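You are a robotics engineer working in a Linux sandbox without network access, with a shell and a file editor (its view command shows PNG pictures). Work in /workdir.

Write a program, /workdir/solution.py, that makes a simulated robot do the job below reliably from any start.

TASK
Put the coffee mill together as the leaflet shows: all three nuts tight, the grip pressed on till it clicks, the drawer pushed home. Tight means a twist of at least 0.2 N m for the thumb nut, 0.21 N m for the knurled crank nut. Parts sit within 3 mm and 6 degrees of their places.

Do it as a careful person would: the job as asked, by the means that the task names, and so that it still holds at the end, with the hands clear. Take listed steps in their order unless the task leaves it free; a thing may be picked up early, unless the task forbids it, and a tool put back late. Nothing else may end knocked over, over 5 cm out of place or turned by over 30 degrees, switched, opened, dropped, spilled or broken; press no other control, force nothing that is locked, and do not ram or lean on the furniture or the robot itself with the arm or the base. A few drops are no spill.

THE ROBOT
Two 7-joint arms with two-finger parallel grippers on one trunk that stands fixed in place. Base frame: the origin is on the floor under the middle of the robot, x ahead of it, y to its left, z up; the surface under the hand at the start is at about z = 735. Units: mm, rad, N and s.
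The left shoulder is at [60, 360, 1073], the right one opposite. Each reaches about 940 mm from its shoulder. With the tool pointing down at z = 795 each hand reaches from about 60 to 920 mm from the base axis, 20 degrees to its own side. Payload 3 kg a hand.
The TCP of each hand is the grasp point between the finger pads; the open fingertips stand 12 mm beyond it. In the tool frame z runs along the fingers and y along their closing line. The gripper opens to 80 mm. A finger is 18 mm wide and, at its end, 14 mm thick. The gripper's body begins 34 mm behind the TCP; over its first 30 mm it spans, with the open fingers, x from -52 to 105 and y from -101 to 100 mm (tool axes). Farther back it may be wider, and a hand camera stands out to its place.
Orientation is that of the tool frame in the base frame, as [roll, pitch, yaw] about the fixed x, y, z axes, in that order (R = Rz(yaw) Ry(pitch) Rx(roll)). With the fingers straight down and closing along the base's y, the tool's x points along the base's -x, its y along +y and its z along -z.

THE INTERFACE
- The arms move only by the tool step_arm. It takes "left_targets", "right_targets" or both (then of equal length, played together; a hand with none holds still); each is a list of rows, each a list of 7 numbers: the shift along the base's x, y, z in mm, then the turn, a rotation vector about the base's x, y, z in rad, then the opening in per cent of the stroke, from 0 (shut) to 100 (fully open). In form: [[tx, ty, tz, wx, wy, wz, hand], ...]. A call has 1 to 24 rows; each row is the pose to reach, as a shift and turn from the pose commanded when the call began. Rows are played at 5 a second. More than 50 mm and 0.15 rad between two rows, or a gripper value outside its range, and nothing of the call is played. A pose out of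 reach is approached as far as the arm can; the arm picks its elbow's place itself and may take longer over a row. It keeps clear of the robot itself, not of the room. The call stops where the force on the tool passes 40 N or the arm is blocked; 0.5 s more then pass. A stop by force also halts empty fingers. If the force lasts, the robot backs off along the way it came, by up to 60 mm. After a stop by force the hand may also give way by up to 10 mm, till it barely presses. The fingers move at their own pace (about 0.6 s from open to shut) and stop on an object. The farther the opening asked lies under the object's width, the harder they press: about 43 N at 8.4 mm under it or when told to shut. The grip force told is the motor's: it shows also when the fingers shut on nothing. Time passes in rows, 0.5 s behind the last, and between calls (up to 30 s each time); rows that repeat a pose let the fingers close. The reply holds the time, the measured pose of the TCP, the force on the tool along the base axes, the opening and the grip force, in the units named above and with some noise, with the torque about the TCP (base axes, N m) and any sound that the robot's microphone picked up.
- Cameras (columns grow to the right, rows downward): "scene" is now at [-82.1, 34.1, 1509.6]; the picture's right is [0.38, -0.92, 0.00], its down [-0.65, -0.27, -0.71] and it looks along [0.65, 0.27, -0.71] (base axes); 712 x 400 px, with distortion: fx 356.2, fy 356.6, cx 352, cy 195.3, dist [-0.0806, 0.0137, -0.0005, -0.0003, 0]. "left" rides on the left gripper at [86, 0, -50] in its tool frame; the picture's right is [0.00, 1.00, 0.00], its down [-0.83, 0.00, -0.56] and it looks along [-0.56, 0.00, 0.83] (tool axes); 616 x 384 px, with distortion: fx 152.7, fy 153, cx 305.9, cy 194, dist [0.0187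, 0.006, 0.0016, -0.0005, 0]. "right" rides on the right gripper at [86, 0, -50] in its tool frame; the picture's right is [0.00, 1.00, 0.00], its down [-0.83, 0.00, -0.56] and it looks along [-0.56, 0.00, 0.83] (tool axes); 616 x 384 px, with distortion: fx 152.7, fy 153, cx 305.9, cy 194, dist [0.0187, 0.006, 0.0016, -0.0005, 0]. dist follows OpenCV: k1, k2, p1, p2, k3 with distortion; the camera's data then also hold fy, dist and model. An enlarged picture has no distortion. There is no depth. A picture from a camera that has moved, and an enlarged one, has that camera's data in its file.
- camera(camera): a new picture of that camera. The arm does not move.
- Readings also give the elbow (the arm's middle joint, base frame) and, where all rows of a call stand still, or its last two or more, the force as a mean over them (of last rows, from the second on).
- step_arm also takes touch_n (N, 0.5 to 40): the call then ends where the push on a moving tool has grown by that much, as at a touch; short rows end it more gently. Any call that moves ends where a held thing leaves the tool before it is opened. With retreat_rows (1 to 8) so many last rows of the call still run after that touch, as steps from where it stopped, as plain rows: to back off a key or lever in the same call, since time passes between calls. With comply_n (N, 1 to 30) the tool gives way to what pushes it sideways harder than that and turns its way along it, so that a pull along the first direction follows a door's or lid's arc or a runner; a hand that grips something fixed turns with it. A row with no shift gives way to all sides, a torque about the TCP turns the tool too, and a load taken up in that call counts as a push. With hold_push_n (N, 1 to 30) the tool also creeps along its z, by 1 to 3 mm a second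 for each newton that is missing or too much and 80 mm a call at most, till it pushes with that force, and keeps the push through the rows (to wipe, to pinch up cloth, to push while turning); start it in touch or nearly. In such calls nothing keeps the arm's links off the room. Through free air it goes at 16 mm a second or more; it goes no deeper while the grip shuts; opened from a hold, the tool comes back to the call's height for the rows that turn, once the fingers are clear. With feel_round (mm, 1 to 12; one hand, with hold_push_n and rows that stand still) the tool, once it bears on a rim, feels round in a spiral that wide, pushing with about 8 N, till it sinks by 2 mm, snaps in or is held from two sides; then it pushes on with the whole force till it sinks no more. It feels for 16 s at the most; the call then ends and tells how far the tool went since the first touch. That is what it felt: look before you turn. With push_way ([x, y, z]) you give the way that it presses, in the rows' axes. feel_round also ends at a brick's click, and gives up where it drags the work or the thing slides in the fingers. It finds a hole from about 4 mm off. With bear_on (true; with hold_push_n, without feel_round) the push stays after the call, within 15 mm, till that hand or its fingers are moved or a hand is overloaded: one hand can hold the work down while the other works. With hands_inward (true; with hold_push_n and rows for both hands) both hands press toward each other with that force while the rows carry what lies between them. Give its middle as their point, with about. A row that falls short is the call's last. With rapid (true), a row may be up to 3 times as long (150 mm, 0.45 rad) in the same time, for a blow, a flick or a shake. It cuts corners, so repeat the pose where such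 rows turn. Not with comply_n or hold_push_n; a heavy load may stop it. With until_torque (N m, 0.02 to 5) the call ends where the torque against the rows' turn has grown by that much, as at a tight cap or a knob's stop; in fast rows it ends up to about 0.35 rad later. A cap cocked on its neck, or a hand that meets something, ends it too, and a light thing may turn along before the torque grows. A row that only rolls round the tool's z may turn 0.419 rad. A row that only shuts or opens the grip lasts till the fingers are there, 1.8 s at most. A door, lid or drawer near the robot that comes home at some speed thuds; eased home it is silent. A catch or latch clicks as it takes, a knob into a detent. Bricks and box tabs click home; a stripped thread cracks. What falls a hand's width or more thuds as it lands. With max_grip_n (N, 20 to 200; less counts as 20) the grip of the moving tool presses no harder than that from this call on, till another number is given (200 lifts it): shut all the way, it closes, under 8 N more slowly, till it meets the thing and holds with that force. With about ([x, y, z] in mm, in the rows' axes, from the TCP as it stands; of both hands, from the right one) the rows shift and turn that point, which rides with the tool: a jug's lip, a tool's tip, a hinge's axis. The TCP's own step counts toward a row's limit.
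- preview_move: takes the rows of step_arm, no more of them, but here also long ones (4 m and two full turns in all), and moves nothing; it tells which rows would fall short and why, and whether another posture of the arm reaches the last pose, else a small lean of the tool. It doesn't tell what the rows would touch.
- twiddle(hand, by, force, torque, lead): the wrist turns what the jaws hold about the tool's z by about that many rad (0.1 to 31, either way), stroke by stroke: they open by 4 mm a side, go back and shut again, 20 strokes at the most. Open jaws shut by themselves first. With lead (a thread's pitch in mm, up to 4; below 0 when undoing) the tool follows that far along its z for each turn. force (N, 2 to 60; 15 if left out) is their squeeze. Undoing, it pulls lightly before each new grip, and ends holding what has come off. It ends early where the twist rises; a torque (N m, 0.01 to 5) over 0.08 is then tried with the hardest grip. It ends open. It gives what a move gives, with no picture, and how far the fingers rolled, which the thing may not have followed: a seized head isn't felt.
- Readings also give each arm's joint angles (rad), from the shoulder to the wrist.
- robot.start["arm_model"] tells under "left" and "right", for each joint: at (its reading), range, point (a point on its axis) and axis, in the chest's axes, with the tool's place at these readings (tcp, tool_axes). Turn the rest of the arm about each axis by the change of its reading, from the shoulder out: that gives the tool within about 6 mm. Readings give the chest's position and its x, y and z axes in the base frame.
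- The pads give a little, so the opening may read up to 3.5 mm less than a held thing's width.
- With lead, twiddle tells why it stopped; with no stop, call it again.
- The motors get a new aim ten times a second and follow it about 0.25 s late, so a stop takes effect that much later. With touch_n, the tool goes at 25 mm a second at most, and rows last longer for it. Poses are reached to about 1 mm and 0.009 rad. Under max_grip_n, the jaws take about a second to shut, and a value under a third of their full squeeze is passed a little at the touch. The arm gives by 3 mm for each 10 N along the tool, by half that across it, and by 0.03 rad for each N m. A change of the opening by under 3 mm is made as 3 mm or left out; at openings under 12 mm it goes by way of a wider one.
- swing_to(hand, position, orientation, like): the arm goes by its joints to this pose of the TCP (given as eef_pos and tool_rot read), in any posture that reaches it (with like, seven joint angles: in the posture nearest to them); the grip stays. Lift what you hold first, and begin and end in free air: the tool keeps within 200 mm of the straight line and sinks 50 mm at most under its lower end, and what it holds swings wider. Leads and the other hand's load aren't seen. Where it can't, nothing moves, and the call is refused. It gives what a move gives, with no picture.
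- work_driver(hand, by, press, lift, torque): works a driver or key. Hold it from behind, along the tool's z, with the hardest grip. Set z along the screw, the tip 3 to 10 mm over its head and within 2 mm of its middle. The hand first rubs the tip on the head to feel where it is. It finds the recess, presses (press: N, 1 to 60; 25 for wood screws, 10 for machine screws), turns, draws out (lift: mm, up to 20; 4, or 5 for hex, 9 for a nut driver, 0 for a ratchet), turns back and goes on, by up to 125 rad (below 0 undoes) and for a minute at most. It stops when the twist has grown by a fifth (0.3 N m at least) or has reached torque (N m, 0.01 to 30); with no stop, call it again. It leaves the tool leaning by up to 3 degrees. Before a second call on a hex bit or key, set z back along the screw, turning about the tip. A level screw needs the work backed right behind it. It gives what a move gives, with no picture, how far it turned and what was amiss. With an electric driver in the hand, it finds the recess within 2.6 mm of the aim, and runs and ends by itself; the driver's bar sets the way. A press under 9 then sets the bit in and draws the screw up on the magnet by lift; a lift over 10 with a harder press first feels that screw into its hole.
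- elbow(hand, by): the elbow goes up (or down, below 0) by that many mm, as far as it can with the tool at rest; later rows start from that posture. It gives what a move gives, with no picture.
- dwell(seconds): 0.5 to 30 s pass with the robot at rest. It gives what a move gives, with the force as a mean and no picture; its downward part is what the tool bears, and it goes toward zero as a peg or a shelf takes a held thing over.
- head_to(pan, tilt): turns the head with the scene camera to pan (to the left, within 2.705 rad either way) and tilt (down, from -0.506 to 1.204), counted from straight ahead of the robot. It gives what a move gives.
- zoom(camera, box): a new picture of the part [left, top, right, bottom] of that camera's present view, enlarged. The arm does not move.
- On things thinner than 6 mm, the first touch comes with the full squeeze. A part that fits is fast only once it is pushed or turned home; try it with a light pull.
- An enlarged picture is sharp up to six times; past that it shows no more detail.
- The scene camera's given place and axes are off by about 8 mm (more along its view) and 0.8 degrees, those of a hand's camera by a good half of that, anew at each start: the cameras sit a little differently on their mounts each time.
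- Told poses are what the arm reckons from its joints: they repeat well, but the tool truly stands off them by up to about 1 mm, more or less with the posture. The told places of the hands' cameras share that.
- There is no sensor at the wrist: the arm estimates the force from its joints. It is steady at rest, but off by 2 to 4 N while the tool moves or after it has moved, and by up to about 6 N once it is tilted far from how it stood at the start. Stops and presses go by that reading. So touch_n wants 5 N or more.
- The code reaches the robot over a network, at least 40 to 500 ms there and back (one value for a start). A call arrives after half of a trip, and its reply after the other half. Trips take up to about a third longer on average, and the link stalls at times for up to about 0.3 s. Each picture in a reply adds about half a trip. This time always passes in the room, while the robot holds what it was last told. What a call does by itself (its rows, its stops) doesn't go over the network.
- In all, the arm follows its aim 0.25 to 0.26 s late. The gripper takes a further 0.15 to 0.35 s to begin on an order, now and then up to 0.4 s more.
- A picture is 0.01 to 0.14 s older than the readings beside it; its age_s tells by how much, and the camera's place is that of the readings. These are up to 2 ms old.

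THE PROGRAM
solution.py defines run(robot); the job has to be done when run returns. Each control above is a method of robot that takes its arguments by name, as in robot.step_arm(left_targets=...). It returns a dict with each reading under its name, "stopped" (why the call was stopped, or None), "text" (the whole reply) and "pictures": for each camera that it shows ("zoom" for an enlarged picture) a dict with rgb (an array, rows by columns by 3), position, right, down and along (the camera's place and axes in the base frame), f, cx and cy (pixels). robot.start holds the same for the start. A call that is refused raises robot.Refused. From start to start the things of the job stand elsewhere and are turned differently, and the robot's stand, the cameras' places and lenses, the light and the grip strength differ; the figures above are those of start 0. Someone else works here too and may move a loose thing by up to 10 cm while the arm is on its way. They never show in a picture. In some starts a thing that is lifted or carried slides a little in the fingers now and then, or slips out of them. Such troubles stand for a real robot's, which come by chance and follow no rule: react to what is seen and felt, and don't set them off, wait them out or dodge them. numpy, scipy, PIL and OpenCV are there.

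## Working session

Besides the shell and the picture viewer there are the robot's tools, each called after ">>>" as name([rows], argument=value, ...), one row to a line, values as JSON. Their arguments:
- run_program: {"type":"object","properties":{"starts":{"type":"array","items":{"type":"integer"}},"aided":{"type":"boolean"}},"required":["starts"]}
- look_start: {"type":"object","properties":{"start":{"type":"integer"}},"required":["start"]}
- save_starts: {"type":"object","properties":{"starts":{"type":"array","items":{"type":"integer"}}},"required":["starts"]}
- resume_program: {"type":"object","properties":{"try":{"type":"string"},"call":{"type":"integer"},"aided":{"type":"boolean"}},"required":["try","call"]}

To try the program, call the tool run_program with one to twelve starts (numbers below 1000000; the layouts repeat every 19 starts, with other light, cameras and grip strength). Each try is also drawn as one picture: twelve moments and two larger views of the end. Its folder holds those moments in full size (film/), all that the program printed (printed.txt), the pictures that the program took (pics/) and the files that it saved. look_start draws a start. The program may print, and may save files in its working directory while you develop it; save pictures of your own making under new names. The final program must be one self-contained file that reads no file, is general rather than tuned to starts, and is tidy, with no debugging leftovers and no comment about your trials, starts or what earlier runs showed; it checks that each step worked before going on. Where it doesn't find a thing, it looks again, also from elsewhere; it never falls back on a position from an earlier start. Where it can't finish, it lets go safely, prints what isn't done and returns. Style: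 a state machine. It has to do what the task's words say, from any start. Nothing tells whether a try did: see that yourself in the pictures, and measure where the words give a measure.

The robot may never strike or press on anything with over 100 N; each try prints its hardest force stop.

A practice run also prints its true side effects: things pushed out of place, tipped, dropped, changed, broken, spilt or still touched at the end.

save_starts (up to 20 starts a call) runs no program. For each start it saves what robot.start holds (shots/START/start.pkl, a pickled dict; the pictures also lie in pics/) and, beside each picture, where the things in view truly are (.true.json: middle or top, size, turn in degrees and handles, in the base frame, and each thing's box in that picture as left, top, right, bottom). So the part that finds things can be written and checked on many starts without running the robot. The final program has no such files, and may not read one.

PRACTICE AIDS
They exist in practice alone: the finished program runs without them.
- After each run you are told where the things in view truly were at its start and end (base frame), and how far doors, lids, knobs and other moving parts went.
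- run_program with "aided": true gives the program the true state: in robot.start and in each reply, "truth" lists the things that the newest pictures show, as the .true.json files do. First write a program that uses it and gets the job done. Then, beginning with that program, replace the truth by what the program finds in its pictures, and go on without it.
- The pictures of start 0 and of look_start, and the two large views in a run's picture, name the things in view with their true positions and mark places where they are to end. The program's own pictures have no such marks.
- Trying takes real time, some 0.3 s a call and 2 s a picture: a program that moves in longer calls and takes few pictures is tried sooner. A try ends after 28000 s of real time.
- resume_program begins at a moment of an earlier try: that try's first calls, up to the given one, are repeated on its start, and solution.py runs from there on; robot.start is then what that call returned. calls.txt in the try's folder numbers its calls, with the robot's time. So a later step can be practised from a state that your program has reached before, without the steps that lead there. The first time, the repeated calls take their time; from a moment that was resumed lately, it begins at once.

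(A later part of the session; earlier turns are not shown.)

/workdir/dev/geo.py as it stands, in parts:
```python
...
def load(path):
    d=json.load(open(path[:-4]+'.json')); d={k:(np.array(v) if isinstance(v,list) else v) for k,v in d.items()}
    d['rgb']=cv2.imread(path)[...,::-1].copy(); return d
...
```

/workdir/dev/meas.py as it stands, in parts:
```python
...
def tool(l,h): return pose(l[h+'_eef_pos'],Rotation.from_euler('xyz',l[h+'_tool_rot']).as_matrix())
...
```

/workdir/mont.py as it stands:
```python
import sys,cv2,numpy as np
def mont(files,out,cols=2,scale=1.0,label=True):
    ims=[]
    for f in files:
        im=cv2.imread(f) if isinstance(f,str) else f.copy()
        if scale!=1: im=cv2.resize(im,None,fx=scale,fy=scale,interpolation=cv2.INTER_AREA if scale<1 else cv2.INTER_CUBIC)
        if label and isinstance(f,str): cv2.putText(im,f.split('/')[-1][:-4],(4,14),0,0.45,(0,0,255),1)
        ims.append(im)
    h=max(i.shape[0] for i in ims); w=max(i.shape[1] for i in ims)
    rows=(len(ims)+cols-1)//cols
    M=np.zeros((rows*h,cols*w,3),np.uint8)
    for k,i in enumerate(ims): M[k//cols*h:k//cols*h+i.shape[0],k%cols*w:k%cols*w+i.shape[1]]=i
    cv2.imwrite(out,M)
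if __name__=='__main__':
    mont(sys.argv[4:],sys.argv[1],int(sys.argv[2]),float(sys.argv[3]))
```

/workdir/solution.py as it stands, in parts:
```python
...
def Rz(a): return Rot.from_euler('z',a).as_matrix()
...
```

View /tmp/b.png

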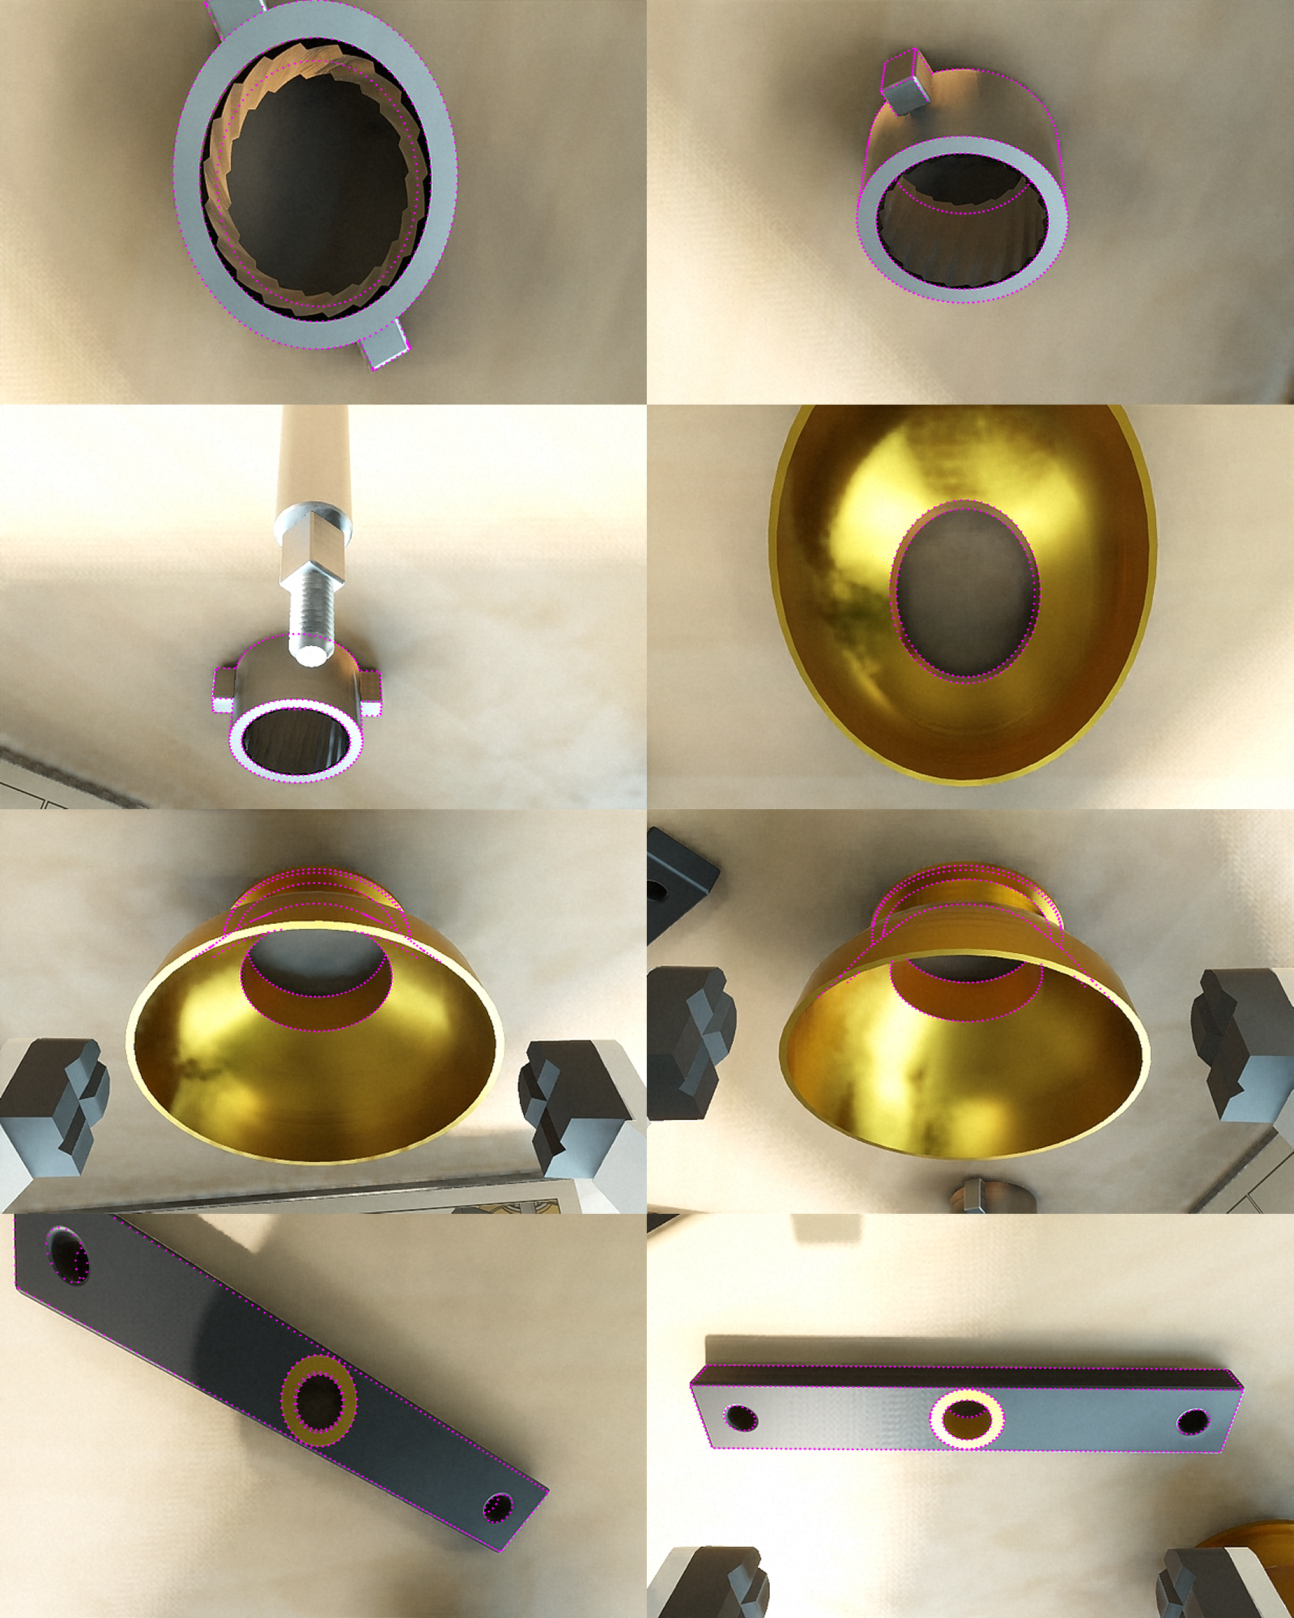

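View /tmp/c.png

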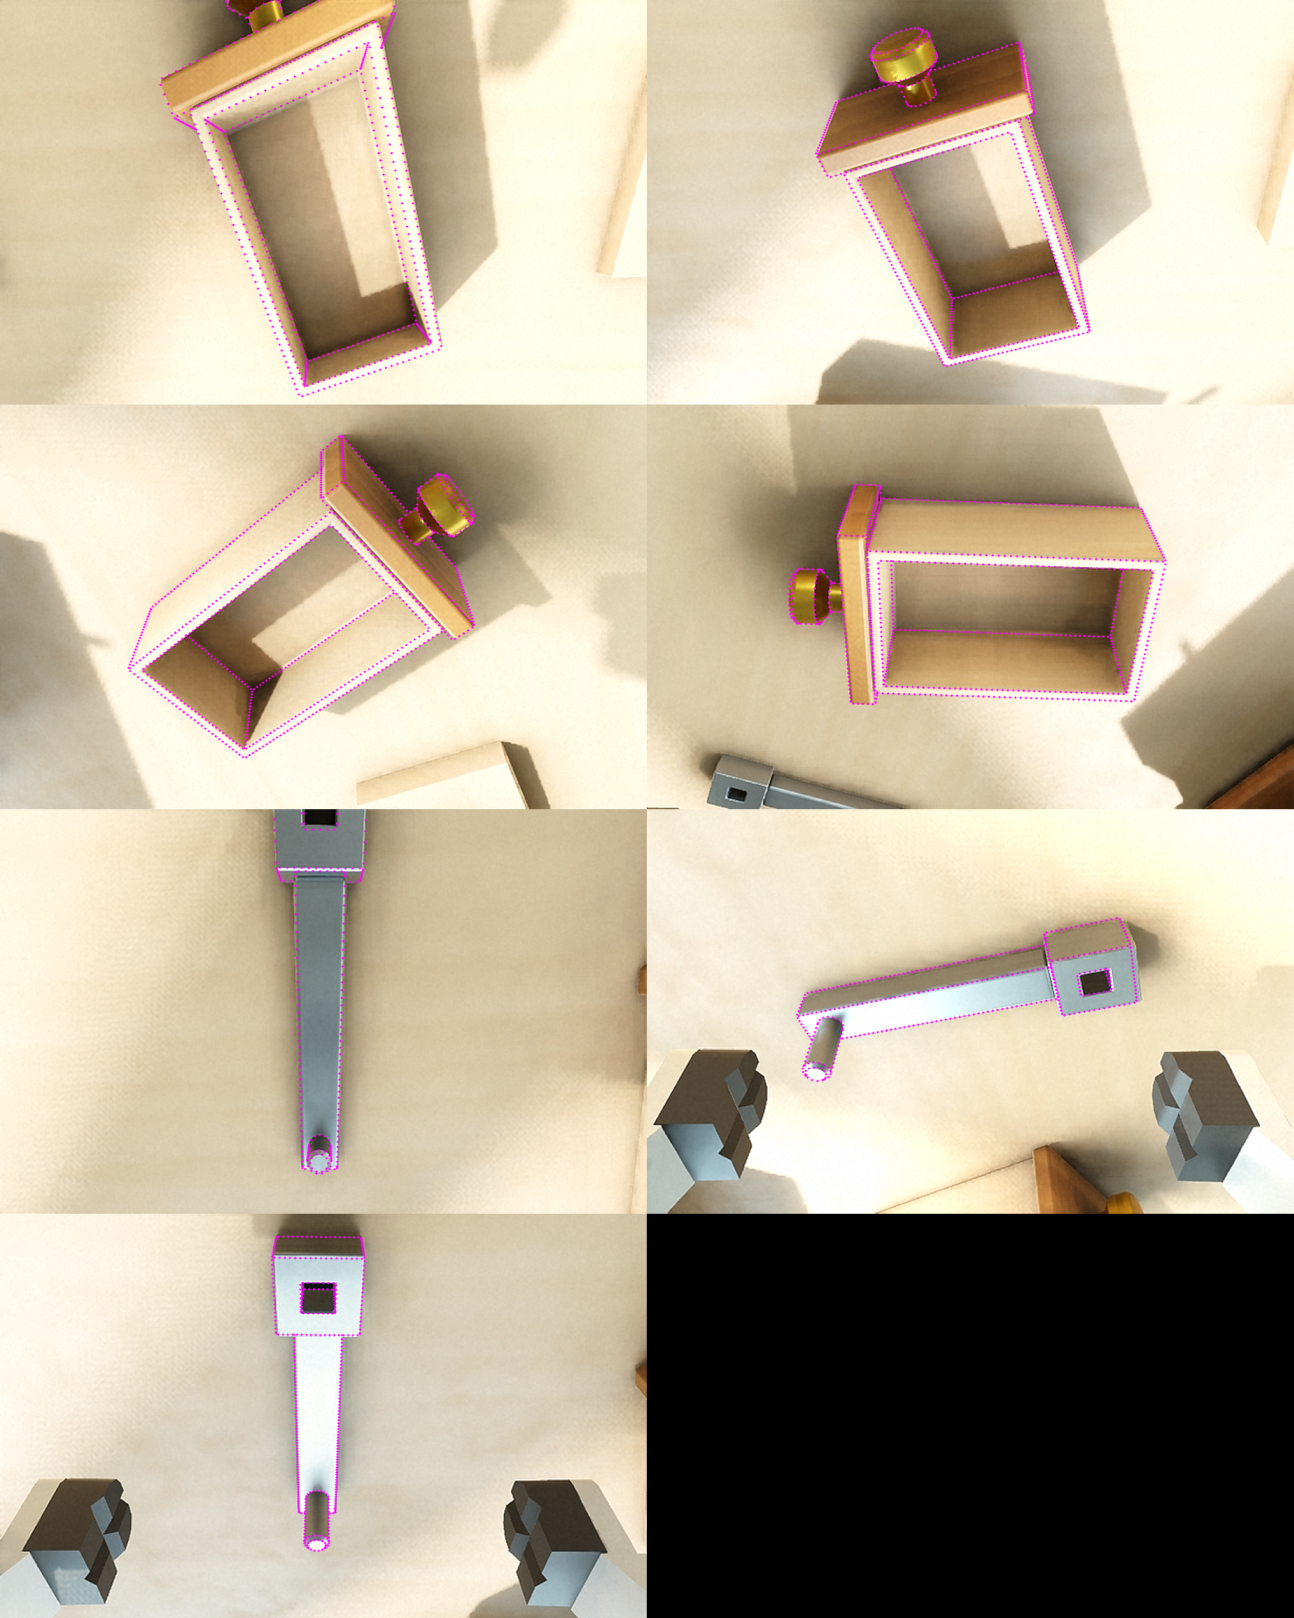

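```bash
cd /workdir
mkdir -p src; cat > src/a_geom.py <<'E'
import numpy as np
import cv2
from scipy.spatial.transform import Rotation

PI = np.pi


# ---------------------------------------------------------------- poses

def rot(vector):
    return Rotation.from_rotvec(vector).as_matrix()


def rotvec(matrix):
    return Rotation.from_matrix(matrix).as_rotvec()


def pose(place=(0, 0, 0), turn=None):
    T = np.eye(4)
    T[:3, 3] = place
    if turn is not None:
        T[:3, :3] = turn
    return T


def flat(x=0.0, y=0.0, z=0.0, yaw=0.0):
    return pose((x, y, z), rot((0, 0, yaw)))


def nudge(change):
    return pose(change[:3], rot(change[3:]))


def inv(T):
    return pose(-T[:3, :3].T @ T[:3, 3], T[:3, :3].T)


def apply(T, points):
    return np.asarray(points) @ T[:3, :3].T + T[:3, 3]


def raised(T, height):
    return flat(z=height) @ T


def yaw_of(T):
    return np.arctan2(T[1, 0] - T[0, 1], T[0, 0] + T[1, 1])


def tilt_of(T):
    return np.arccos(np.clip(T[2, 2], -1, 1))


def wrap(angle, period=2 * PI):
    return (angle + period / 2) % period - period / 2


def unit(v):
    return v / (np.linalg.norm(v, axis=-1, keepdims=True) + 1e-12)


DOWN = pose(turn=np.diag([-1.0, 1.0, -1.0]))


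# ---------------------------------------------------------------- solids

def segment(a, b, gap):
    """Points along a straight edge, each with the edge's direction."""
    a, b = np.asarray(a, float), np.asarray(b, float)
    n = max(1, round(np.linalg.norm(b - a) / gap))
    along = (np.arange(n)[:, None] + 0.5) / n
    return np.hstack([a + along * (b - a), np.tile(unit(b - a), (n, 1))])


def carry(T, edges):
    return np.hstack([apply(T, edges[:, :3]), edges[:, 3:6] @ T[:3, :3].T])


class Box:
    """A box; a single number for an axis stands for plus and minus that."""

    def __init__(self, x, y, z):
        self.ends = np.array([(-a, a) if np.isscalar(a) else a for a in (x, y, z)], float).T

    def distance(self, P):
        d = np.maximum(self.ends[0] - P, P - self.ends[1])
        return np.maximum(np.maximum(d[..., 0], d[..., 1]), d[..., 2])

    def edges(self, eye, gap):
        found = []
        for k in range(3):
            for i, j in ((0, 0), (0, 1), (1, 0), (1, 1)):
                ends = self.ends.copy()
                ends[:, k - 1], ends[:, k - 2] = ends[i, k - 1], ends[j, k - 2]
                found.append(segment(*ends, gap))
        return np.vstack(found)


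class Turned:
    """A solid of revolution from (radius, height) corners; `smooth` lists the rounded ones."""

    def __init__(self, corners, at=np.eye(4), smooth=()):
        self.r, self.z = np.array(corners, float).T
        self.at, self.back, self.smooth = at, inv(at), smooth

    def distance(self, P):
        P = apply(self.back, P)
        z = P[..., 2]
        radius = np.interp(z, self.z + 1e-6 * np.arange(len(self.z)), self.r)
        return np.maximum(np.hypot(P[..., 0], P[..., 1]) - radius,
                          np.maximum(self.z[0] - z, z - self.z[-1]))

    def edges(self, eye, gap):
        eye = apply(self.back, eye)
        far, side = max(np.hypot(eye[0], eye[1]), 1e-6), np.arctan2(eye[1], eye[0])
        r, z = np.r_[0, self.r, 0], np.r_[self.z[0], self.z, self.z[-1]]
        outward, upward = np.diff(z), -np.diff(r)
        found = []
        for i in range(1, len(r) - 1):
            n = max(10, int(2 * PI * r[i] / gap))
            a = (np.arange(n) + 0.5) * 2 * PI / n
            if i - 1 in self.smooth:
                facing = [outward[k] * (far * np.cos(a - side) - r[i]) + upward[k] * (eye[2] - z[i]) > 0
                          for k in (i - 1, i)]
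                a = a[facing[0] != facing[1]]
            c, s = np.cos(a), np.sin(a)
            found.append(np.c_[r[i] * c, r[i] * s, z[i] + 0 * c, -s, c, 0 * c])
            graze = (r[i] - upward[i] * (eye[2] - z[i]) / outward[i]) / far if outward[i] > 0 else 1
            if abs(graze) < 1:
                for b in (side - np.arccos(graze), side + np.arccos(graze)):
                    found.append(segment(*[(r[j] * np.cos(b), r[j] * np.sin(b), z[j]) for j in (i, i + 1)], gap))
        return carry(self.at, np.vstack(found))


def rod(radius, bottom, top, x=0.0):
    return Turned([(radius, bottom), (radius, top)], flat(x))


class Solid:
    """A union of pieces with holes cut into it."""

    def __init__(self, *pieces, holes=()):
        self.pieces, self.holes = pieces, holes

    def distance(self, P):
        d = np.min([piece.distance(P) for piece in self.pieces], 0)
        for hole in self.holes:
            d = np.maximum(d, -hole.distance(P))
        return d

    def edges(self, eye, gap):
        """The creases and outlines that lie on the solid's surface."""
        found = []
        ring = np.arange(8)[:, None] * PI / 4 + 0.1
        for piece in (*self.pieces, *self.holes):
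            E = piece.edges(eye, gap)
            u = unit(np.cross(E[:, 3:], (0.3, 0.5, 0.8)))[:, None]
            v = np.cross(E[:, None, 3:], u)
            inside = (self.distance(E[:, None, :3] + 0.2 * (u * np.cos(ring) + v * np.sin(ring))) < 0).sum(1)
            flush = (inside == 4) & (isinstance(piece, Box) or piece in self.holes)
            found.append(E[(inside > 0) & (inside < 8) & ~flush])
        return np.vstack(found)

    def hides(self, P, eye):
        steps = np.r_[np.arange(0.5, 6, 0.5), np.arange(6, 40, 1.2), np.arange(40, 190, 2.5)]
        return (self.distance(P[:, None] + unit(eye - P)[:, None] * steps[:, None]) < -0.1).any(1)

    def outline(self, eye, gap):
        E = self.edges(eye, gap)
        return E[~self.hides(E[:, :3], eye)]
E
cat > src/b_parts.py <<'E'


# ---------------------------------------------------------------- the mill's parts (mm, origin in the foot)

POST_X, DECK, SHOULDER, CRANK_ARM = 60.0, 80.5, 126.0, 81.7
SEATS = dict(ring=66.0, spindle=62.0, hopper=DECK, bridge=SHOULDER, thumb=136.0,
             crank=155.5, knurled=167.5, grip=164.5)

SHAPES = dict(
    case=Solid(
        Solid(Box(80, 66, (0, 7)), Box(66, 48.5, (7, 53)), Box(74, 58, (53, DECK)),
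              *[Turned([(6.4, DECK), (6.4, SHOULDER), (3, SHOULDER), (3, 146.3), (2, 147.3)], flat(x))
                for x in (-POST_X, POST_X)],
              holes=[Box(31, (-48.5, 44), (7, 53)), Box(28.5, 4.6, (66, DECK)),
                     Turned([(16.5, 53), (16.5, 66), (21.6, 66), (21.6, DECK)])]),
        Solid(Box(20, 8.4, (54, 62.3)), holes=[rod(4.6, 54, 62.3)])),
    ring=Solid(rod(21, 0, 27), Box(27.6, 3.6, (0, 13)), holes=[Turned([(14.5, 0), (17.2, 27)])]),
    spindle=Solid(Turned([(4, -8), (4, 0), (13.3, 0), (7.1, 27), (6, 27), (6, 93.6)]),
                  Box(3.4, 3.4, (93.6, 105)), Turned([(3, 105), (3, 117.2), (2, 118.2)])),
    block=Solid(Box(35, 35, (0, 14))),
    hopper=Solid(Turned([(29, 0), (29, 2), (25, 2), (25, 13), (34, 22), (41, 34), (44.3, 45)], smooth=(4, 5)),
                 holes=[Turned([(21.8, 0), (21.8, 15), (31, 23), (38.5, 34), (42.2, 45)], smooth=(2, 3))]),
    bridge=Solid(Box(71, 10.8, (0, 10)), rod(9.8, 10, 10.4),
                 holes=[rod(6.5, 0, 10.4), rod(4.1, 0, 10, -POST_X), rod(4.1, 0, 10, POST_X)]),
    thumb=Solid(Turned([(13.2, 0), (13.2, 14), (12.3, 15)]), holes=[rod(3.35, 0, 15)]),
    crank=Solid(Box(11, 11, (0, 12)), Box((11, 90.5), 6.5, (0, 9)),
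                Turned([(3.9, 9), (3.9, 26), (2.9, 27)], flat(CRANK_ARM)), holes=[Box(4.3, 4.3, (0, 12))]),
    knurled=Solid(Turned([(14.6, 0), (14.6, 16), (13.7, 17.3), (7, 19.3), (1, 20)], smooth=(3, 4))),
    grip=Solid(Turned([(10.3, 0), (10.3, 8.4), (15.2, 17.6), (15.8, 24.6), (14.7, 29.6), (10.6, 33), (4, 34.3)],
                      smooth=(1, 2, 3, 4, 5, 6))),
    drawer=Solid(Box(28.3, (0, 91.2), (0, 37.5)), Box(33.4, (-8.6, 0), (0, 38)),
                 Turned([(5, 8.6), (5, 15.8), (9.5, 19.8), (9.5, 27.1), (8, 28.6)], pose((0, 0, 20.3), rot((PI / 2, 0, 0)))),
                 holes=[Box(25.1, (3.2, 88), (3.5, 37.5))]))


def hand_shape(opening):
    """The gripper in its tool frame."""
    half = opening / 2
    fingers = [Box(width, sorted((side * (half + near), side * (half + far))), z)
               for side in (-1, 1)
               for width, near, far, z in ((9, 0, 14.5, (-5.5, 12)), (10, 7, 20, (-14, -5.5)),
                                           (10.5, 12, 26.5, (-24, -14)), (10.5, 8, 26.5, (-34, -24)))]
    return Solid(*fingers, Box(21, 102, (-60, -34)), Box(31, 104, (-105, -60)), Box((-52, -21), 16, (-80, -37)))


def pad_edges(opening):
    """The crisp edges of both finger pads that the hand's camera sees."""
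    x, top, mid, groove, deep = 8.8, -5.4, 3.38, 2.19, 1.57
    rim = [(x, 7, top), (x, 0, top), (groove, 0, top), (0, deep, top), (-groove, 0, top), (-x, 0, top), (-x, 7, top)]
    lines = list(zip(rim, rim[1:])) + [
        ((x, deep, mid), (x, 0, mid + groove)), ((x, deep, mid), (x, 0, mid - groove)),
        ((6.89, 0.5, 11.3), (6.89, 8, 11.3)), ((-x, 0, top), (-x, 0, mid - groove)),
        ((x, 9.51, top + 1), (x, 9.51, 9)), ((x, 14.23, top + 1), (x, 14.23, 9))]
    found = []
    for side in (-1, 1):
        for line in lines:
            a, b = (np.array(line) + (0, opening / 2, 0)) * (1, side, 1)
            found.append(segment(a + 0.3 * unit(b - a), b - 0.3 * unit(b - a), 0.5))
    return np.vstack(found)
E
cat > src/c_see.py <<'E'


# ---------------------------------------------------------------- seeing

class View:
    """A picture with its camera's pose; `blinds` are (solid, pose) pairs that may hide things."""

    def __init__(self, picture, camera=None, blinds=()):
        self.f = np.array([picture["f"], picture.get("fy", picture["f"])])
        self.centre = np.array([picture["cx"], picture["cy"]])
        self.dist = np.array(picture.get("dist", np.zeros(5)), float)
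        self.rgb = picture["rgb"]
        self.size = np.array(self.rgb.shape[1::-1])
        self.T = camera_pose(picture) if camera is None else camera
        self.blinds = list(blinds)
        self.image = cv2.GaussianBlur(self.rgb.astype(np.float32), (0, 0), 0.7)
        self.fields = {}

    def project(self, P):
        q = apply(inv(self.T), P)
        q = q[..., :2] / np.maximum(q[..., 2:], 1e-3)
        return q * self.f + self.centre

    def scale(self, point):
        """Pixels for each mm at a point."""
        return self.f[0] / max(apply(inv(self.T), point)[2], 1.0)

    def inside(self, pixels, margin=3):
        return ((pixels > margin) & (pixels < self.size - 1 - margin)).all(-1)

    def across(self, edges):
        """Pixels of edge points and the unit normals there."""
        pixels = self.project(edges[:, :3])
        along = unit(self.project(edges[:, :3] + 0.1 * edges[:, 3:]) - pixels)
        return pixels, np.c_[along[:, 1], -along[:, 0]]

    def outline(self, shape, T, gap):
        eye = self.T[:3, 3]
        E = shape.outline(apply(inv(T), eye), gap)
        P = apply(T, E[:, :3])
        keep = self.inside(self.project(P))
        for solid, place in self.blinds:
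            keep[keep] = ~solid.hides(apply(inv(place), P[keep]), apply(inv(place), eye))
        return E[keep]

    def seek(self, pixels, normals, reach):
        """How far along its normal the best image edge lies from each pixel, and its contrast."""
        d = np.arange(-reach - 1, reach + 1.01, 0.5)
        along = np.c_[-normals[:, 1], normals[:, 0]]
        line = (pixels[:, None] + normals[:, None] * d[:, None])
        strip = np.mean([sample(self.image, line + k * along[:, None], cv2.INTER_CUBIC) for k in (-2, 0, 2)], 0)
        slope = np.linalg.norm(strip[:, 2:] - strip[:, :-2], axis=2)
        a, b, c = slope[:, :-2], slope[:, 1:-1], slope[:, 2:]
        peak = (b > a) & (b >= c) & (b > 3)
        offset = d[2:-2] + 0.25 * (a - c) / np.minimum(a - 2 * b + c, -1e-6) * peak
        best = (peak * b / (b + 15) * np.exp(-0.5 * (offset / (0.6 * reach)) ** 2)).argmax(1)
        each = np.arange(len(best))
        return offset[each, best], (b * peak)[each, best]

    def field(self, blur):
        """Edge strength (0 to 1) times the cosine and sine of twice the edge normal's angle."""
        blur = 2.0 ** (round(2 * np.log2(max(blur, 0.7))) / 2)
        if blur not in self.fields:
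            soft = cv2.GaussianBlur(self.rgb.astype(np.float32), (0, 0), max(0.7, blur / 2))
            gx, gy = (cv2.Sobel(soft, cv2.CV_32F, *d, scale=max(1, blur / 1.4) / 8) for d in ((1, 0), (0, 1)))
            xx, yy, xy = (gx * gx).sum(2), (gy * gy).sum(2), (gx * gy).sum(2)
            both = np.dstack([xx - yy, 2 * xy]) / (xx + yy + 40)[..., None]
            self.fields[blur] = cv2.GaussianBlur(both, (0, 0), blur / 2)
        return self.fields[blur]


def camera_pose(picture):
    u, _, v = np.linalg.svd(np.array([picture["right"], picture["down"], picture["along"]]).T)
    return pose(picture["position"], u @ v)


def sample(image, pixels, how=cv2.INTER_LINEAR):
    pixels = pixels.astype(np.float32)
    return cv2.remap(image, pixels[..., 0], pixels[..., 1], how, borderMode=cv2.BORDER_CONSTANT)


def agreement(view, edges, shifts, blur):
    """For each shift of the edges, the sum of their agreement with the picture's edges."""
    _, n = view.across(edges)
    twice = np.c_[n[:, 0] ** 2 - n[:, 1] ** 2, 2 * n[:, 0] * n[:, 1]].astype(np.float32)
    seen = sample(view.field(blur), view.project(edges[None, :, :3] + shifts[:, None]))
    return np.einsum("spk,pk->s", seen, twice)


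def snap(outline, T, views, spread, reaches, pivot=None):
    """Moves pose T till the edges from outline(view, T) lie on the pictures' edges.

    `spread` is how far each of the six degrees of freedom may be off, about the frame `pivot`.
    Returns the pose and the share of the edge points that met an edge.
    """
    pivot = T if pivot is None else pivot
    start, back, x = T, inv(pivot), np.zeros(6)
    tiny = np.diag([1e-2] * 3 + [1e-4] * 3)
    prior = np.diag(np.asarray(spread, float) ** -2)

    def placed(change):
        return pivot @ nudge(change) @ back @ start

    for k, reach in enumerate(reaches):
        if k in (0, 2):
            outlines = [outline(view, placed(x)) for view in views]
        rows, gaps, weights = [], [], []
        for view, E in zip(views, outlines):
            if len(E):
                pixels, normals = view.across(carry(placed(x), E))
                offset, contrast = view.seek(pixels, normals, reach)
                rows.append(np.array([((view.project(apply(placed(x + d), E[:, :3])) - pixels) * normals).sum(1) / d.sum()
                                      for d in tiny]).T)
                gaps.append(offset)
                weights.append(contrast / (contrast + 8))
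        if not rows:
            return start, 0.0
        J, gap, weight = np.vstack(rows), np.concatenate(gaps), np.concatenate(weights)
        change = np.zeros(6)
        for soft in np.geomspace(reach, max(0.7, reach / 4), 8):
            w = weight / (1 + ((gap - J @ change) / soft) ** 2) ** 2 / 4
            change = np.linalg.solve(J.T @ (J * w[:, None]) + prior, J.T @ (w * gap) - prior @ x)
        x = x + change
    met = (abs(gap - J @ change) < 1.2) & (weight > 0.35)
    return placed(x), float(met.mean())


def refine(shape, T, views, spread, pivot=None, reaches=(8, 5, 4, 3, 2.5)):
    def outline(view, place):
        return view.outline(shape, place, max(0.5, 4.5 / view.scale(place[:3, 3])))
    return snap(outline, T, views, spread, reaches, pivot)


def search(shape, T, views, axes, span, grain, turns=(np.eye(4),)):
    """The best of the poses turn @ T, shifted by up to `span` along two axes in steps of `grain`."""
    steps = np.arange(-span, span + grain / 2, grain)
    shifts = np.stack(np.meshgrid(steps, steps), -1).reshape(-1, 2) @ np.asarray(axes, float)
    best = (-1.0, T)
    for turn in turns:
        place, total, count = turn @ T, np.zeros(len(shifts)), 0
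        for view in views:
            E = carry(place, view.outline(shape, place, 2.5 * grain))
            if len(E):
                total += agreement(view, E, shifts, grain * view.scale(place[:3, 3]))
                count += len(E)
        k = total.argmax()
        best = max(best, (total[k] / (count + 5), pose(shifts[k]) @ place), key=lambda pair: pair[0])
    return best[1], best[0]


def about(T, vector):
    """A turn by a rotation vector given in frame T, about its origin."""
    return T @ pose(turn=rot(vector)) @ inv(T)
E
cat > src/d_arm.py <<'E'


# ---------------------------------------------------------------- the arms

class Arm:
    def __init__(self, job, side):
        self.job, self.side = job, side
        self.sign = 1 if side == "left" else -1
        start = job.robot.start
        self.lens = start["pictures"][side]
        self.shoulder = np.array(start["chest position"]) + start["arm_model"][side]["point"][0] if "arm_model" in start else np.array([60,360*self.sign,1073.])
        self.mount = pose((86,0,-50.6),np.array([[0,1,0],[-.8265,0,-.563],[-.563,0,.8265]]).T)
        self.opening = self.width if self.read("grip_force") < 5 else 0.0
        self.held = None

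    def read(self, name):
        return self.job.reading[f"{self.side}_{name}"]

    @property
    def T(self):
        return pose(self.read("eef_pos"), Rotation.from_euler("xyz", self.read("tool_rot")).as_matrix())

    @property
    def width(self):
        return self.read("grip_width")

    @property
    def force(self):
        return np.array(self.read("wrist_force"))

    def bearing(self, T):
        return np.arctan2(T[1, 3] - self.shoulder[1], T[0, 3] - self.shoulder[0])

    def twist(self, T):
        """The wrist's turn at a pose, counted from the middle of its range."""
        return wrap(self.sign * (yaw_of(T @ DOWN) - self.bearing(T)) + 0.785)

    def stretch(self, T):
        """The distance from the shoulder to the wrist at a pose."""
        above = apply(T, (0, 0, -207)) - self.shoulder
        along = above @ T[:3, 2]
        return np.hypot(along, np.linalg.norm(above - along * T[:3, 2]) - 88)

    def between(self, A, B, pace=45.0, swing=0.14):
        """Poses from A to B that turn the way the wrist can go."""
        yaws = [yaw_of(T @ DOWN) for T in (A, B)]
        leans = [rotvec((flat(yaw=-yaw) @ T @ DOWN)[:3, :3]) for yaw, T in zip(yaws, (A, B))]
        turn = wrap(yaws[1] - yaws[0])
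        now = self.sign * (self.read("joint angles")[6] + 0.785) * self.sign
        wanted = self.sign * (self.twist(B) - self.twist(A)) + wrap(self.bearing(B) - self.bearing(A))
        if abs(turn) > 0.6:
            turn += 2 * PI * round((wanted - turn) / (2 * PI))
        angle = np.hypot(turn, np.linalg.norm(leans[1] - leans[0]))
        n = max(1, int(np.ceil(max(np.linalg.norm(B[:3, 3] - A[:3, 3]) / pace, angle / swing))))
        return [flat(*(A[:3, 3] + s * (B[:3, 3] - A[:3, 3])), yaws[0] + s * turn)
                @ pose(turn=rot(leans[0] + s * (leans[1] - leans[0]))) @ DOWN for s in np.arange(1, n + 1) / n]

    def rows(self, poses, origin):
        return [[float(v) for v in (*(T[:3, 3] - origin[:3, 3]), *rotvec(T[:3, :3] @ origin[:3, :3].T),
                                    np.clip(self.opening / 0.8, 0, 100))] for T in poses]

    def play(self, poses, **options):
        """Runs through the poses; returns why it stopped early, or None."""
        origin = self.T
        for k in range(0, len(poses), 20):
            part = poses[k:k + 20]
            stop = self.job.call("step_arm", **{f"{self.side}_targets": self.rows(part, origin)}, **options)["stopped"]
            if stop:
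                return stop
            origin = part[-1]
        return None

    def go(self, *goals, pace=45.0, swing=0.14, rest=0, **options):
        poses = [self.T]
        for goal in goals:
            poses += self.between(poses[-1], goal, pace, swing)
        return self.play(poses[1:] + poses[-1:] * rest, **options)

    def settle(self, goal, within=0.25):
        for _ in range(3):
            error = inv(goal) @ self.T
            if np.linalg.norm(error[:3, 3]) < within and np.linalg.norm(rotvec(error[:3, :3])) < 0.004:
                break
            self.go(goal)

    def jaws(self, opening, **options):
        self.opening = opening
        self.play([self.T], **options)

    def picture(self, point, radius):
        """An enlarged picture round a point, from the hand's camera."""
        camera = self.T @ self.mount
        q = apply(inv(camera), point)
        ray = q[:2] / q[2]
        k1, k2 = self.lens["dist"][:2]
        size = np.array(self.lens["rgb"].shape[1::-1], float)
        middle = ray * (1 + k1 * (ray @ ray) + k2 * (ray @ ray) ** 2) * self.lens["f"] + (self.lens["cx"], self.lens["cy"])
        half = size / 2 * np.clip(self.lens["f"] * radius * (1 + ray[1] ** 2) ** 0.5 / q[2] / (size[1] / 2), 1 / 6, 0.99)
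        middle = np.clip(middle, half + 0.01, size - half - 0.01)
        shot = self.job.call("zoom", camera=self.side, box=[float(v) for v in (*(middle - half), *(middle + half))])
        return View(shot["pictures"]["zoom"], camera, [(hand_shape(self.width), self.T)])

    def calibrate(self):
        """Finds where the camera truly sits, from the look of the open finger pads."""
        views = [self.picture(apply(self.T, (0, side * (self.width / 2 + 5), 0)), 19) for side in (-1, 1)]
        pads = pad_edges(self.width - 0.15)
        for view in views:
            view.T = self.mount

        def outline(view, T):
            return pads[view.inside(view.project(apply(T, pads[:, :3])))]

        steps = np.arange(-9, 9.1, 0.75)
        shifts = np.stack(np.meshgrid(steps, steps, steps), -1).reshape(-1, 3)
        scores = sum(agreement(view, outline(view, np.eye(4))[::3], shifts, 6) for view in views)
        T, share = snap(outline, pose(shifts[scores.argmax()]), views, [3] * 3 + [0.008] * 3, (10, 7, 5, 3, 2.5, 2.5))
        self.mount = inv(T) @ self.mount
        return share
E
cat > dev/common.py <<'E'

import pickle, os, time
np.set_printoptions(precision=2,suppress=True,linewidth=200)
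def desc(T):
    return f'{T[:3,3].round(2)} yaw {np.degrees(yaw_of(T)):.2f} tilt {np.degrees(rotvec((flat(yaw=-yaw_of(T))@T)[:3,:3])[:2]).round(2)}'
COUNT=[0]
def overlay(view,items,name,s=1.5):
    im=cv2.resize(view.rgb[...,::-1],None,fx=s,fy=s,interpolation=cv2.INTER_CUBIC)
    for shape,T in items:
        E=view.outline(shape,T,6/view.scale(T[:3,3]))
        for u in view.project(apply(T,E[:,:3])): cv2.circle(im,(int((u[0]+.5)*s*8-4),int((u[1]+.5)*s*8-4)),7,(255,0,255),-1,cv2.LINE_AA,3)
    COUNT[0]+=1; cv2.imwrite(f'o{COUNT[0]:02d}_{name}.png',im)
class J:
    def __init__(s,robot):
        s.robot=robot; s.reading=robot.start; s.truth=robot.start.get('truth'); s.n=0
        if 'arm_model' not in robot.start:
            st=pickle.load(open(f'/workdir/shots/{START}/start.pkl','rb')); robot.start['pictures']=st['pictures']
    def call(s,name,**k):
        r=getattr(s.robot,name)(**k); s.n+=1
        if 'left_eef_pos' in r: s.reading=r
        if 'truth' in r: s.truth=r['truth']
        if name not in('zoom','camera'):
            extra=[l for l in r['text'].split('\n') if not l.startswith(('t:','left_','right_','chest','head ','left joints','right joints'))]
            if extra or r['stopped']: print('   !',s.n,name,r['stopped'],extra)
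        return r
    def show(s,a,tag=''):
        print(f'[{s.n}]',tag,'t',s.reading['t'],desc(a.T@DOWN),'F',a.force,'M',a.read('wrist_torque'),'w',a.width,a.read('grip_force'))
    def true(s,name):
        return [(t['centre'],t['yaw'],t['tilt']) for t in s.truth if name in t['name']]
    def scene(s,P,rad,name):
        c=s.robot.start['pictures']['scene']; v=View(c); uv=v.project(np.array(P,float)); h=max(25,rad*v.scale(np.array(P,float))); 
        r=s.call('zoom',camera='scene',box=[float(x) for x in(uv[0]-h*1.78,uv[1]-h,uv[0]+h*1.78,uv[1]+h)])
        COUNT[0]+=1; cv2.imwrite(f'o{COUNT[0]:02d}_{name}.png',r['pictures']['zoom']['rgb'][...,::-1])
TABLE_SPREAD=[5,5,.7,.003,.003,.1]
HAND_SPREAD=[3,.3,3,.02,.1,.02]
XY=[(1,0,0),(0,1,0)]
def locate(a,kind,T,centre,rad,turns=(0,)):
    v=a.picture(apply(T,centre),rad)
    T,sc=search(SHAPES[kind],T,[v],XY,4,1,[about(T,(0,0,t)) for t in turns])
    T,q=refine(SHAPES[kind],T,[v],TABLE_SPREAD)
    print('locate',kind,desc(T),round(sc,2),round(q,2)); overlay(v,[(SHAPES[kind],T)],kind); return T
def inhand(a,kind,G,centre,rad,spread=HAND_SPREAD):
    T=a.T@G; v=a.picture(apply(T,centre),rad)
    T,q=refine(SHAPES[kind],T,[v],spread,pivot=a.T)
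    G2=inv(a.T)@T
    print('inhand',kind,'moved',desc(inv(G)@G2),round(q,2)); overlay(v,[(SHAPES[kind],T)],'held_'+kind); return G2
E
cat > dev/e3.py <<'E'
START=0
def run(robot):
    j=J(robot); a=Arm(j,'left'); b=Arm(j,'right'); Z=735
    b.go(flat(380,-350,1100)@DOWN)
    a.go(flat(480,250,1000)@DOWN)
    m0=a.mount; print(a.calibrate(), desc(a.mount@inv(m0)))
    C=flat(547,468,Z,np.radians(179))
    # hopper side views
    H=flat(619,771,Z)
    a.go(flat(480,600,1000)@DOWN,flat(500,780,930)@DOWN,flat(480,780,790)@DOWN,rest=1)
    H=locate(a,'hopper',H,(0,0,25),45)
    pickle.dump((a.picture(apply(H,(0,0,22)),32),H),open('hop.pkl','wb'))
    # ring
    R=flat(541,595,Z,np.radians(174))
    a.go(flat(480,780,900)@DOWN,flat(520,610,920,-.8)@DOWN,rest=1)
    R=locate(a,'ring',R,(0,0,15),35,(-.05,0,.05))
    # case from front
    a.go(flat(530,590,915,-1.57)@DOWN,rest=1); C=locate(a,'case',C,(0,0,70),80)
    pickle.dump((a.picture(apply(C,(0,-50,30)),45),C),open('front.pkl','wb'))
    a.go(flat(547,468,930,-.8)@DOWN,rest=1); C=locate(a,'case',C,(0,0,80),70)
    a.go(flat(547,468,930,.6)@DOWN,rest=1); C=locate(a,'case',C,(0,0,80),70)
    G=flat(0,0,28,np.pi+.6)@DOWN
    a.opening=60
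    a.go(raised(R@G,160),raised(R@G,25),rest=1); j.show(a,'above')
    R=locate(a,'ring',R,(0,0,15),30)
    a.go(R@G,pace=10,touch_n=10); a.settle(R@G); j.show(a,'at')
    a.jaws(0); j.show(a,'shut')
    G=inv(a.T)@R
    a.go(raised(a.T,30),pace=10);j.show(a,'up'); G=inhand(a,'ring',G,(0,0,15),28)
    goal=C@flat(z=SEATS['ring'])@inv(G)
    a.go(raised(a.T,140),raised(goal,100),raised(goal,22),rest=1); a.settle(raised(goal,22)); j.show(a,'over'); print(desc(goal@DOWN))
    G=inhand(a,'ring',G,(0,0,15),40)
    goal=C@flat(z=SEATS['ring'])@inv(G)
    j.scene(C[:3,3]+(0,0,120),90,'s')
    a.go(raised(goal,-1.5),pace=4,touch_n=7); j.show(a,'down')
    j.scene(C[:3,3]+(0,0,120),90,'s')
    a.jaws(55); a.go(raised(a.T,90)); C=locate(a,'case',C,(0,0,80),70); print(j.true('ring'),j.true('case'))
    locate(a,'ring',C@flat(z=66),(0,0,20),30)
    pickle.dump(dict(mount=a.mount,C=C,H=H),open('/tmp/state.pkl' if 0 else 'state.pkl','wb'))
E
cat > mk.sh <<'E'
#!/bin/bash
cd /workdir; cat src/a_geom.py src/b_parts.py src/c_see.py src/d_arm.py dev/common.py $1 > solution.py
E
chmod +x mk.sh; ./mk.sh dev/e3.py; python3 - <<'E'
exec(open('/workdir/solution.py').read())
import time
for k,s in SHAPES.items():
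    t=time.time(); E=s.outline(np.array([100,-80,250.]),1.0); print(k,len(E),round(time.time()-t,3))
E
sed -i "s/pickle.dump((a.picture(apply(H,(0,0,22)),32),H)/v=a.picture(apply(H,(0,0,22)),32); pickle.dump((v.rgb,v.f,v.centre,v.T,H)/; s/pickle.dump((a.picture(apply(C,(0,-50,30)),45),C)/v=a.picture(apply(C,(0,-50,30)),45); pickle.dump((v.rgb,v.f,v.centre,v.T,C)/" dev/e3.py; ./mk.sh dev/e3.py
```

```text
case 2398 0.172
ring 455 0.006
spindle 450 0.005
block 463 0.002
hopper 876 0.01
bridge 769 0.011
thumb 250 0.002
crank 603 0.006
knurled 255 0.001
grip 144 0.001
drawer 1360 0.015
```

>>> run_program(starts=[0], aided=true)

```text
start 0: the program ran to its end; ended at 41 s after 37 calls; force stops 2, the hardest at 54 N; side effects: none; picture: runs/006_start0/film.png
truly, at the start (base frame, mm): coffee mill case middle [547.0, 468.0, 808.0], turned 179.0 degrees; ring burr middle [541.0, 595.0, 748.0], turned 174.0 degrees; burr spindle middle [636.0, 631.0, 804.0], turned -102.0 degrees; brass mill hopper middle [619.0, 771.0, 757.0], turned 122.0 degrees; bearing bridge middle [416.0, 692.0, 740.0], turned -78.0 degrees; mill crank middle [684.0, 20.0, 748.0], turned -81.0 degrees; wooden mill drawer middle [700.0, 383.0, 754.0], turned -179.0 degrees; thumb nut middle [536.0, 314.0, 742.0], turned 99.0 degrees; thumb nut middle [506.0, 114.0, 742.0], turned -45.0 degrees; knurled crank nut middle [610.0, 280.0, 745.0], turned -130.0 degrees; crank grip middle [571.0, 121.0, 752.0], turned 9.0 degrees; spindle block middle [636.0, 631.0, 742.0], turned -102.0 degrees; table up button middle [345.0, 40.0, 692.0], slid to -0.0 (shut 0.0, open 2.0); table down button middle [345.0, -3.0, 692.0], slid to -0.0 (shut 0.0, open 2.0); sit-stand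 table top middle [696.0, 445.0, 688.0], slid to -0.0 (shut 0.0, open 400.0)
truly, at the end (base frame, mm): coffee mill case middle [547.0, 468.0, 808.0], turned 179.0 degrees; ring burr middle [552.0, 679.0, 748.0], turned 174.0 degrees; burr spindle middle [636.0, 631.0, 804.0], turned -102.0 degrees; brass mill hopper middle [619.0, 771.0, 757.0], turned 122.0 degrees; bearing bridge middle [416.0, 692.0, 740.0], turned -78.0 degrees; mill crank middle [684.0, 20.0, 748.0], turned -81.0 degrees; wooden mill drawer middle [700.0, 383.0, 754.0], turned -179.0 degrees; thumb nut middle [536.0, 314.0, 742.0], turned 99.0 degrees; thumb nut middle [506.0, 114.0, 742.0], turned -45.0 degrees; knurled crank nut middle [610.0, 280.0, 745.0], turned -130.0 degrees; crank grip middle [571.0, 121.0, 752.0], turned 9.0 degrees; spindle block middle [636.0, 631.0, 742.0], turned -102.0 degrees; sit-stand table top middle [696.0, 445.0, 688.0], slid to -0.0 (shut 0.0, open 400.0); coffee mill leaflet middle [825.0, 742.0, 868.0], turned -81.0 degrees
truly, parts that move: table up button slides from 0 (shut) to 2 (open) mm: -0 at the start, -0 to -0 on the way, -0 at the end; table down button slides from 0 (shut) to 2 (open) mm: -0 at the start, -0 to -0 on the way, -0 at the end; sit-stand table top slides from 0 (shut) to 400 (open) mm: -0 at the start, -0 to -0 on the way, -0 at the end
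he force on the tool changed by as much as was asked; the commanded pose now lies on the row's line, as far along as the tool got"]
   ! 21 step_arm stopped in row 1 (left hand): the force on the tool passed its limit at 54 N (the readings are from after the stop); the commanded pose is now the measured one ['stops so far: 1, the hardest at 54 N', 'stopped in row 1 (left hand): the force on the tool passed its limit at 54 N (the readings are from after the stop); the commanded pose is now the measured one']
   ! 22 step_arm stopped in row 1 (left hand): the force on the tool passed its limit at 50 N (the readings are from after the stop); the commanded pose is now the measured one ['stops so far: 2, the hardest at 54 N', 'stopped in row 1 (left hand): the force on the tool passed its limit at 50 N (the readings are from after the stop); the commanded pose is now the measured one']
[22] at t 27.6 [542.6 593.8 775.9] yaw 28.20 tilt [-3.7  -0.69] F [-0.7  0.6  0.2] M [-0.01, -0.07, -0.01] w 60.0 0.1
   ! 23 step_arm None ['stops so far: 2, the hardest at 54 N']
[23] shut t 29.1 [541.9 594.9 776. ] yaw 28.20 tilt [-3.59 -0.69] F [ 0.3 -0.7 -1.3] M [0.21, -0.09, -0.01] w 0.0 32.7
   ! 24 step_arm None ['stops so far: 2, the hardest at 54 N']
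[24] up t 30.3 [541.2 594.4 806.1] yaw 28.20 tilt [-3.59 -0.69] F [ 0.1 -0.2 -1.1] M [0.04, -0.15, 0.09] w 0.0 32.4
inhand ring moved [1.05 0.83 1.32] yaw -0.04 tilt [ 1.13 -1.38] 0.03
   ! 26 step_arm None ['stops so far: 2, the hardest at 54 N']
   ! 27 step_arm None ['stops so far: 2, the hardest at 54 N']
   ! 28 step_arm None ['stops so far: 2, the hardest at 54 N']
   ! 29 step_arm None ['stops so far: 2, the hardest at 54 N']
[29] over t 35.5 [551.  469.9 862.6] yaw 32.04 tilt [-3.58 -2.52] F [ 0.2 -0.8 -0.7] M [-0.06, 0.01, 0.14] w 0.0 32.1
[551.19 470.   840.57] yaw 32.01 tilt [-3.38 -2.33]
inhand ring moved [-0.8  -0.03 -1.1 ] yaw 0.45 tilt [ 1.35 -1.4 ] 0.14
   ! 32 step_arm None ['stops so far: 2, the hardest at 54 N']
[32] down t 37.5 [549.  469.3 840.9] yaw 31.50 tilt [-3.01 -4.13] F [-0.4 -0.9  1.5] M [-0.02, -0.03, 0.13] w 0.0 32.5
   ! 34 step_arm None ['stops so far: 2, the hardest at 54 N']
   ! 35 step_arm None ['stops so far: 2, the hardest at 54 N']
locate case [546.07 467.9  733.7 ] yaw 178.68 tilt [ 0.14 -0.15] 0.61 0.93
[([552.0, 679.0, 748.0], 174.0, 0), ([416.0, 692.0, 740.0], -78.0, 0)] [([547.0, 468.0, 808.0], 179.0, 0)]
locate ring [542.99 465.22 799.8 ] yaw 178.65 tilt [ 0.14 -0.16] 0.24 0.12
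```

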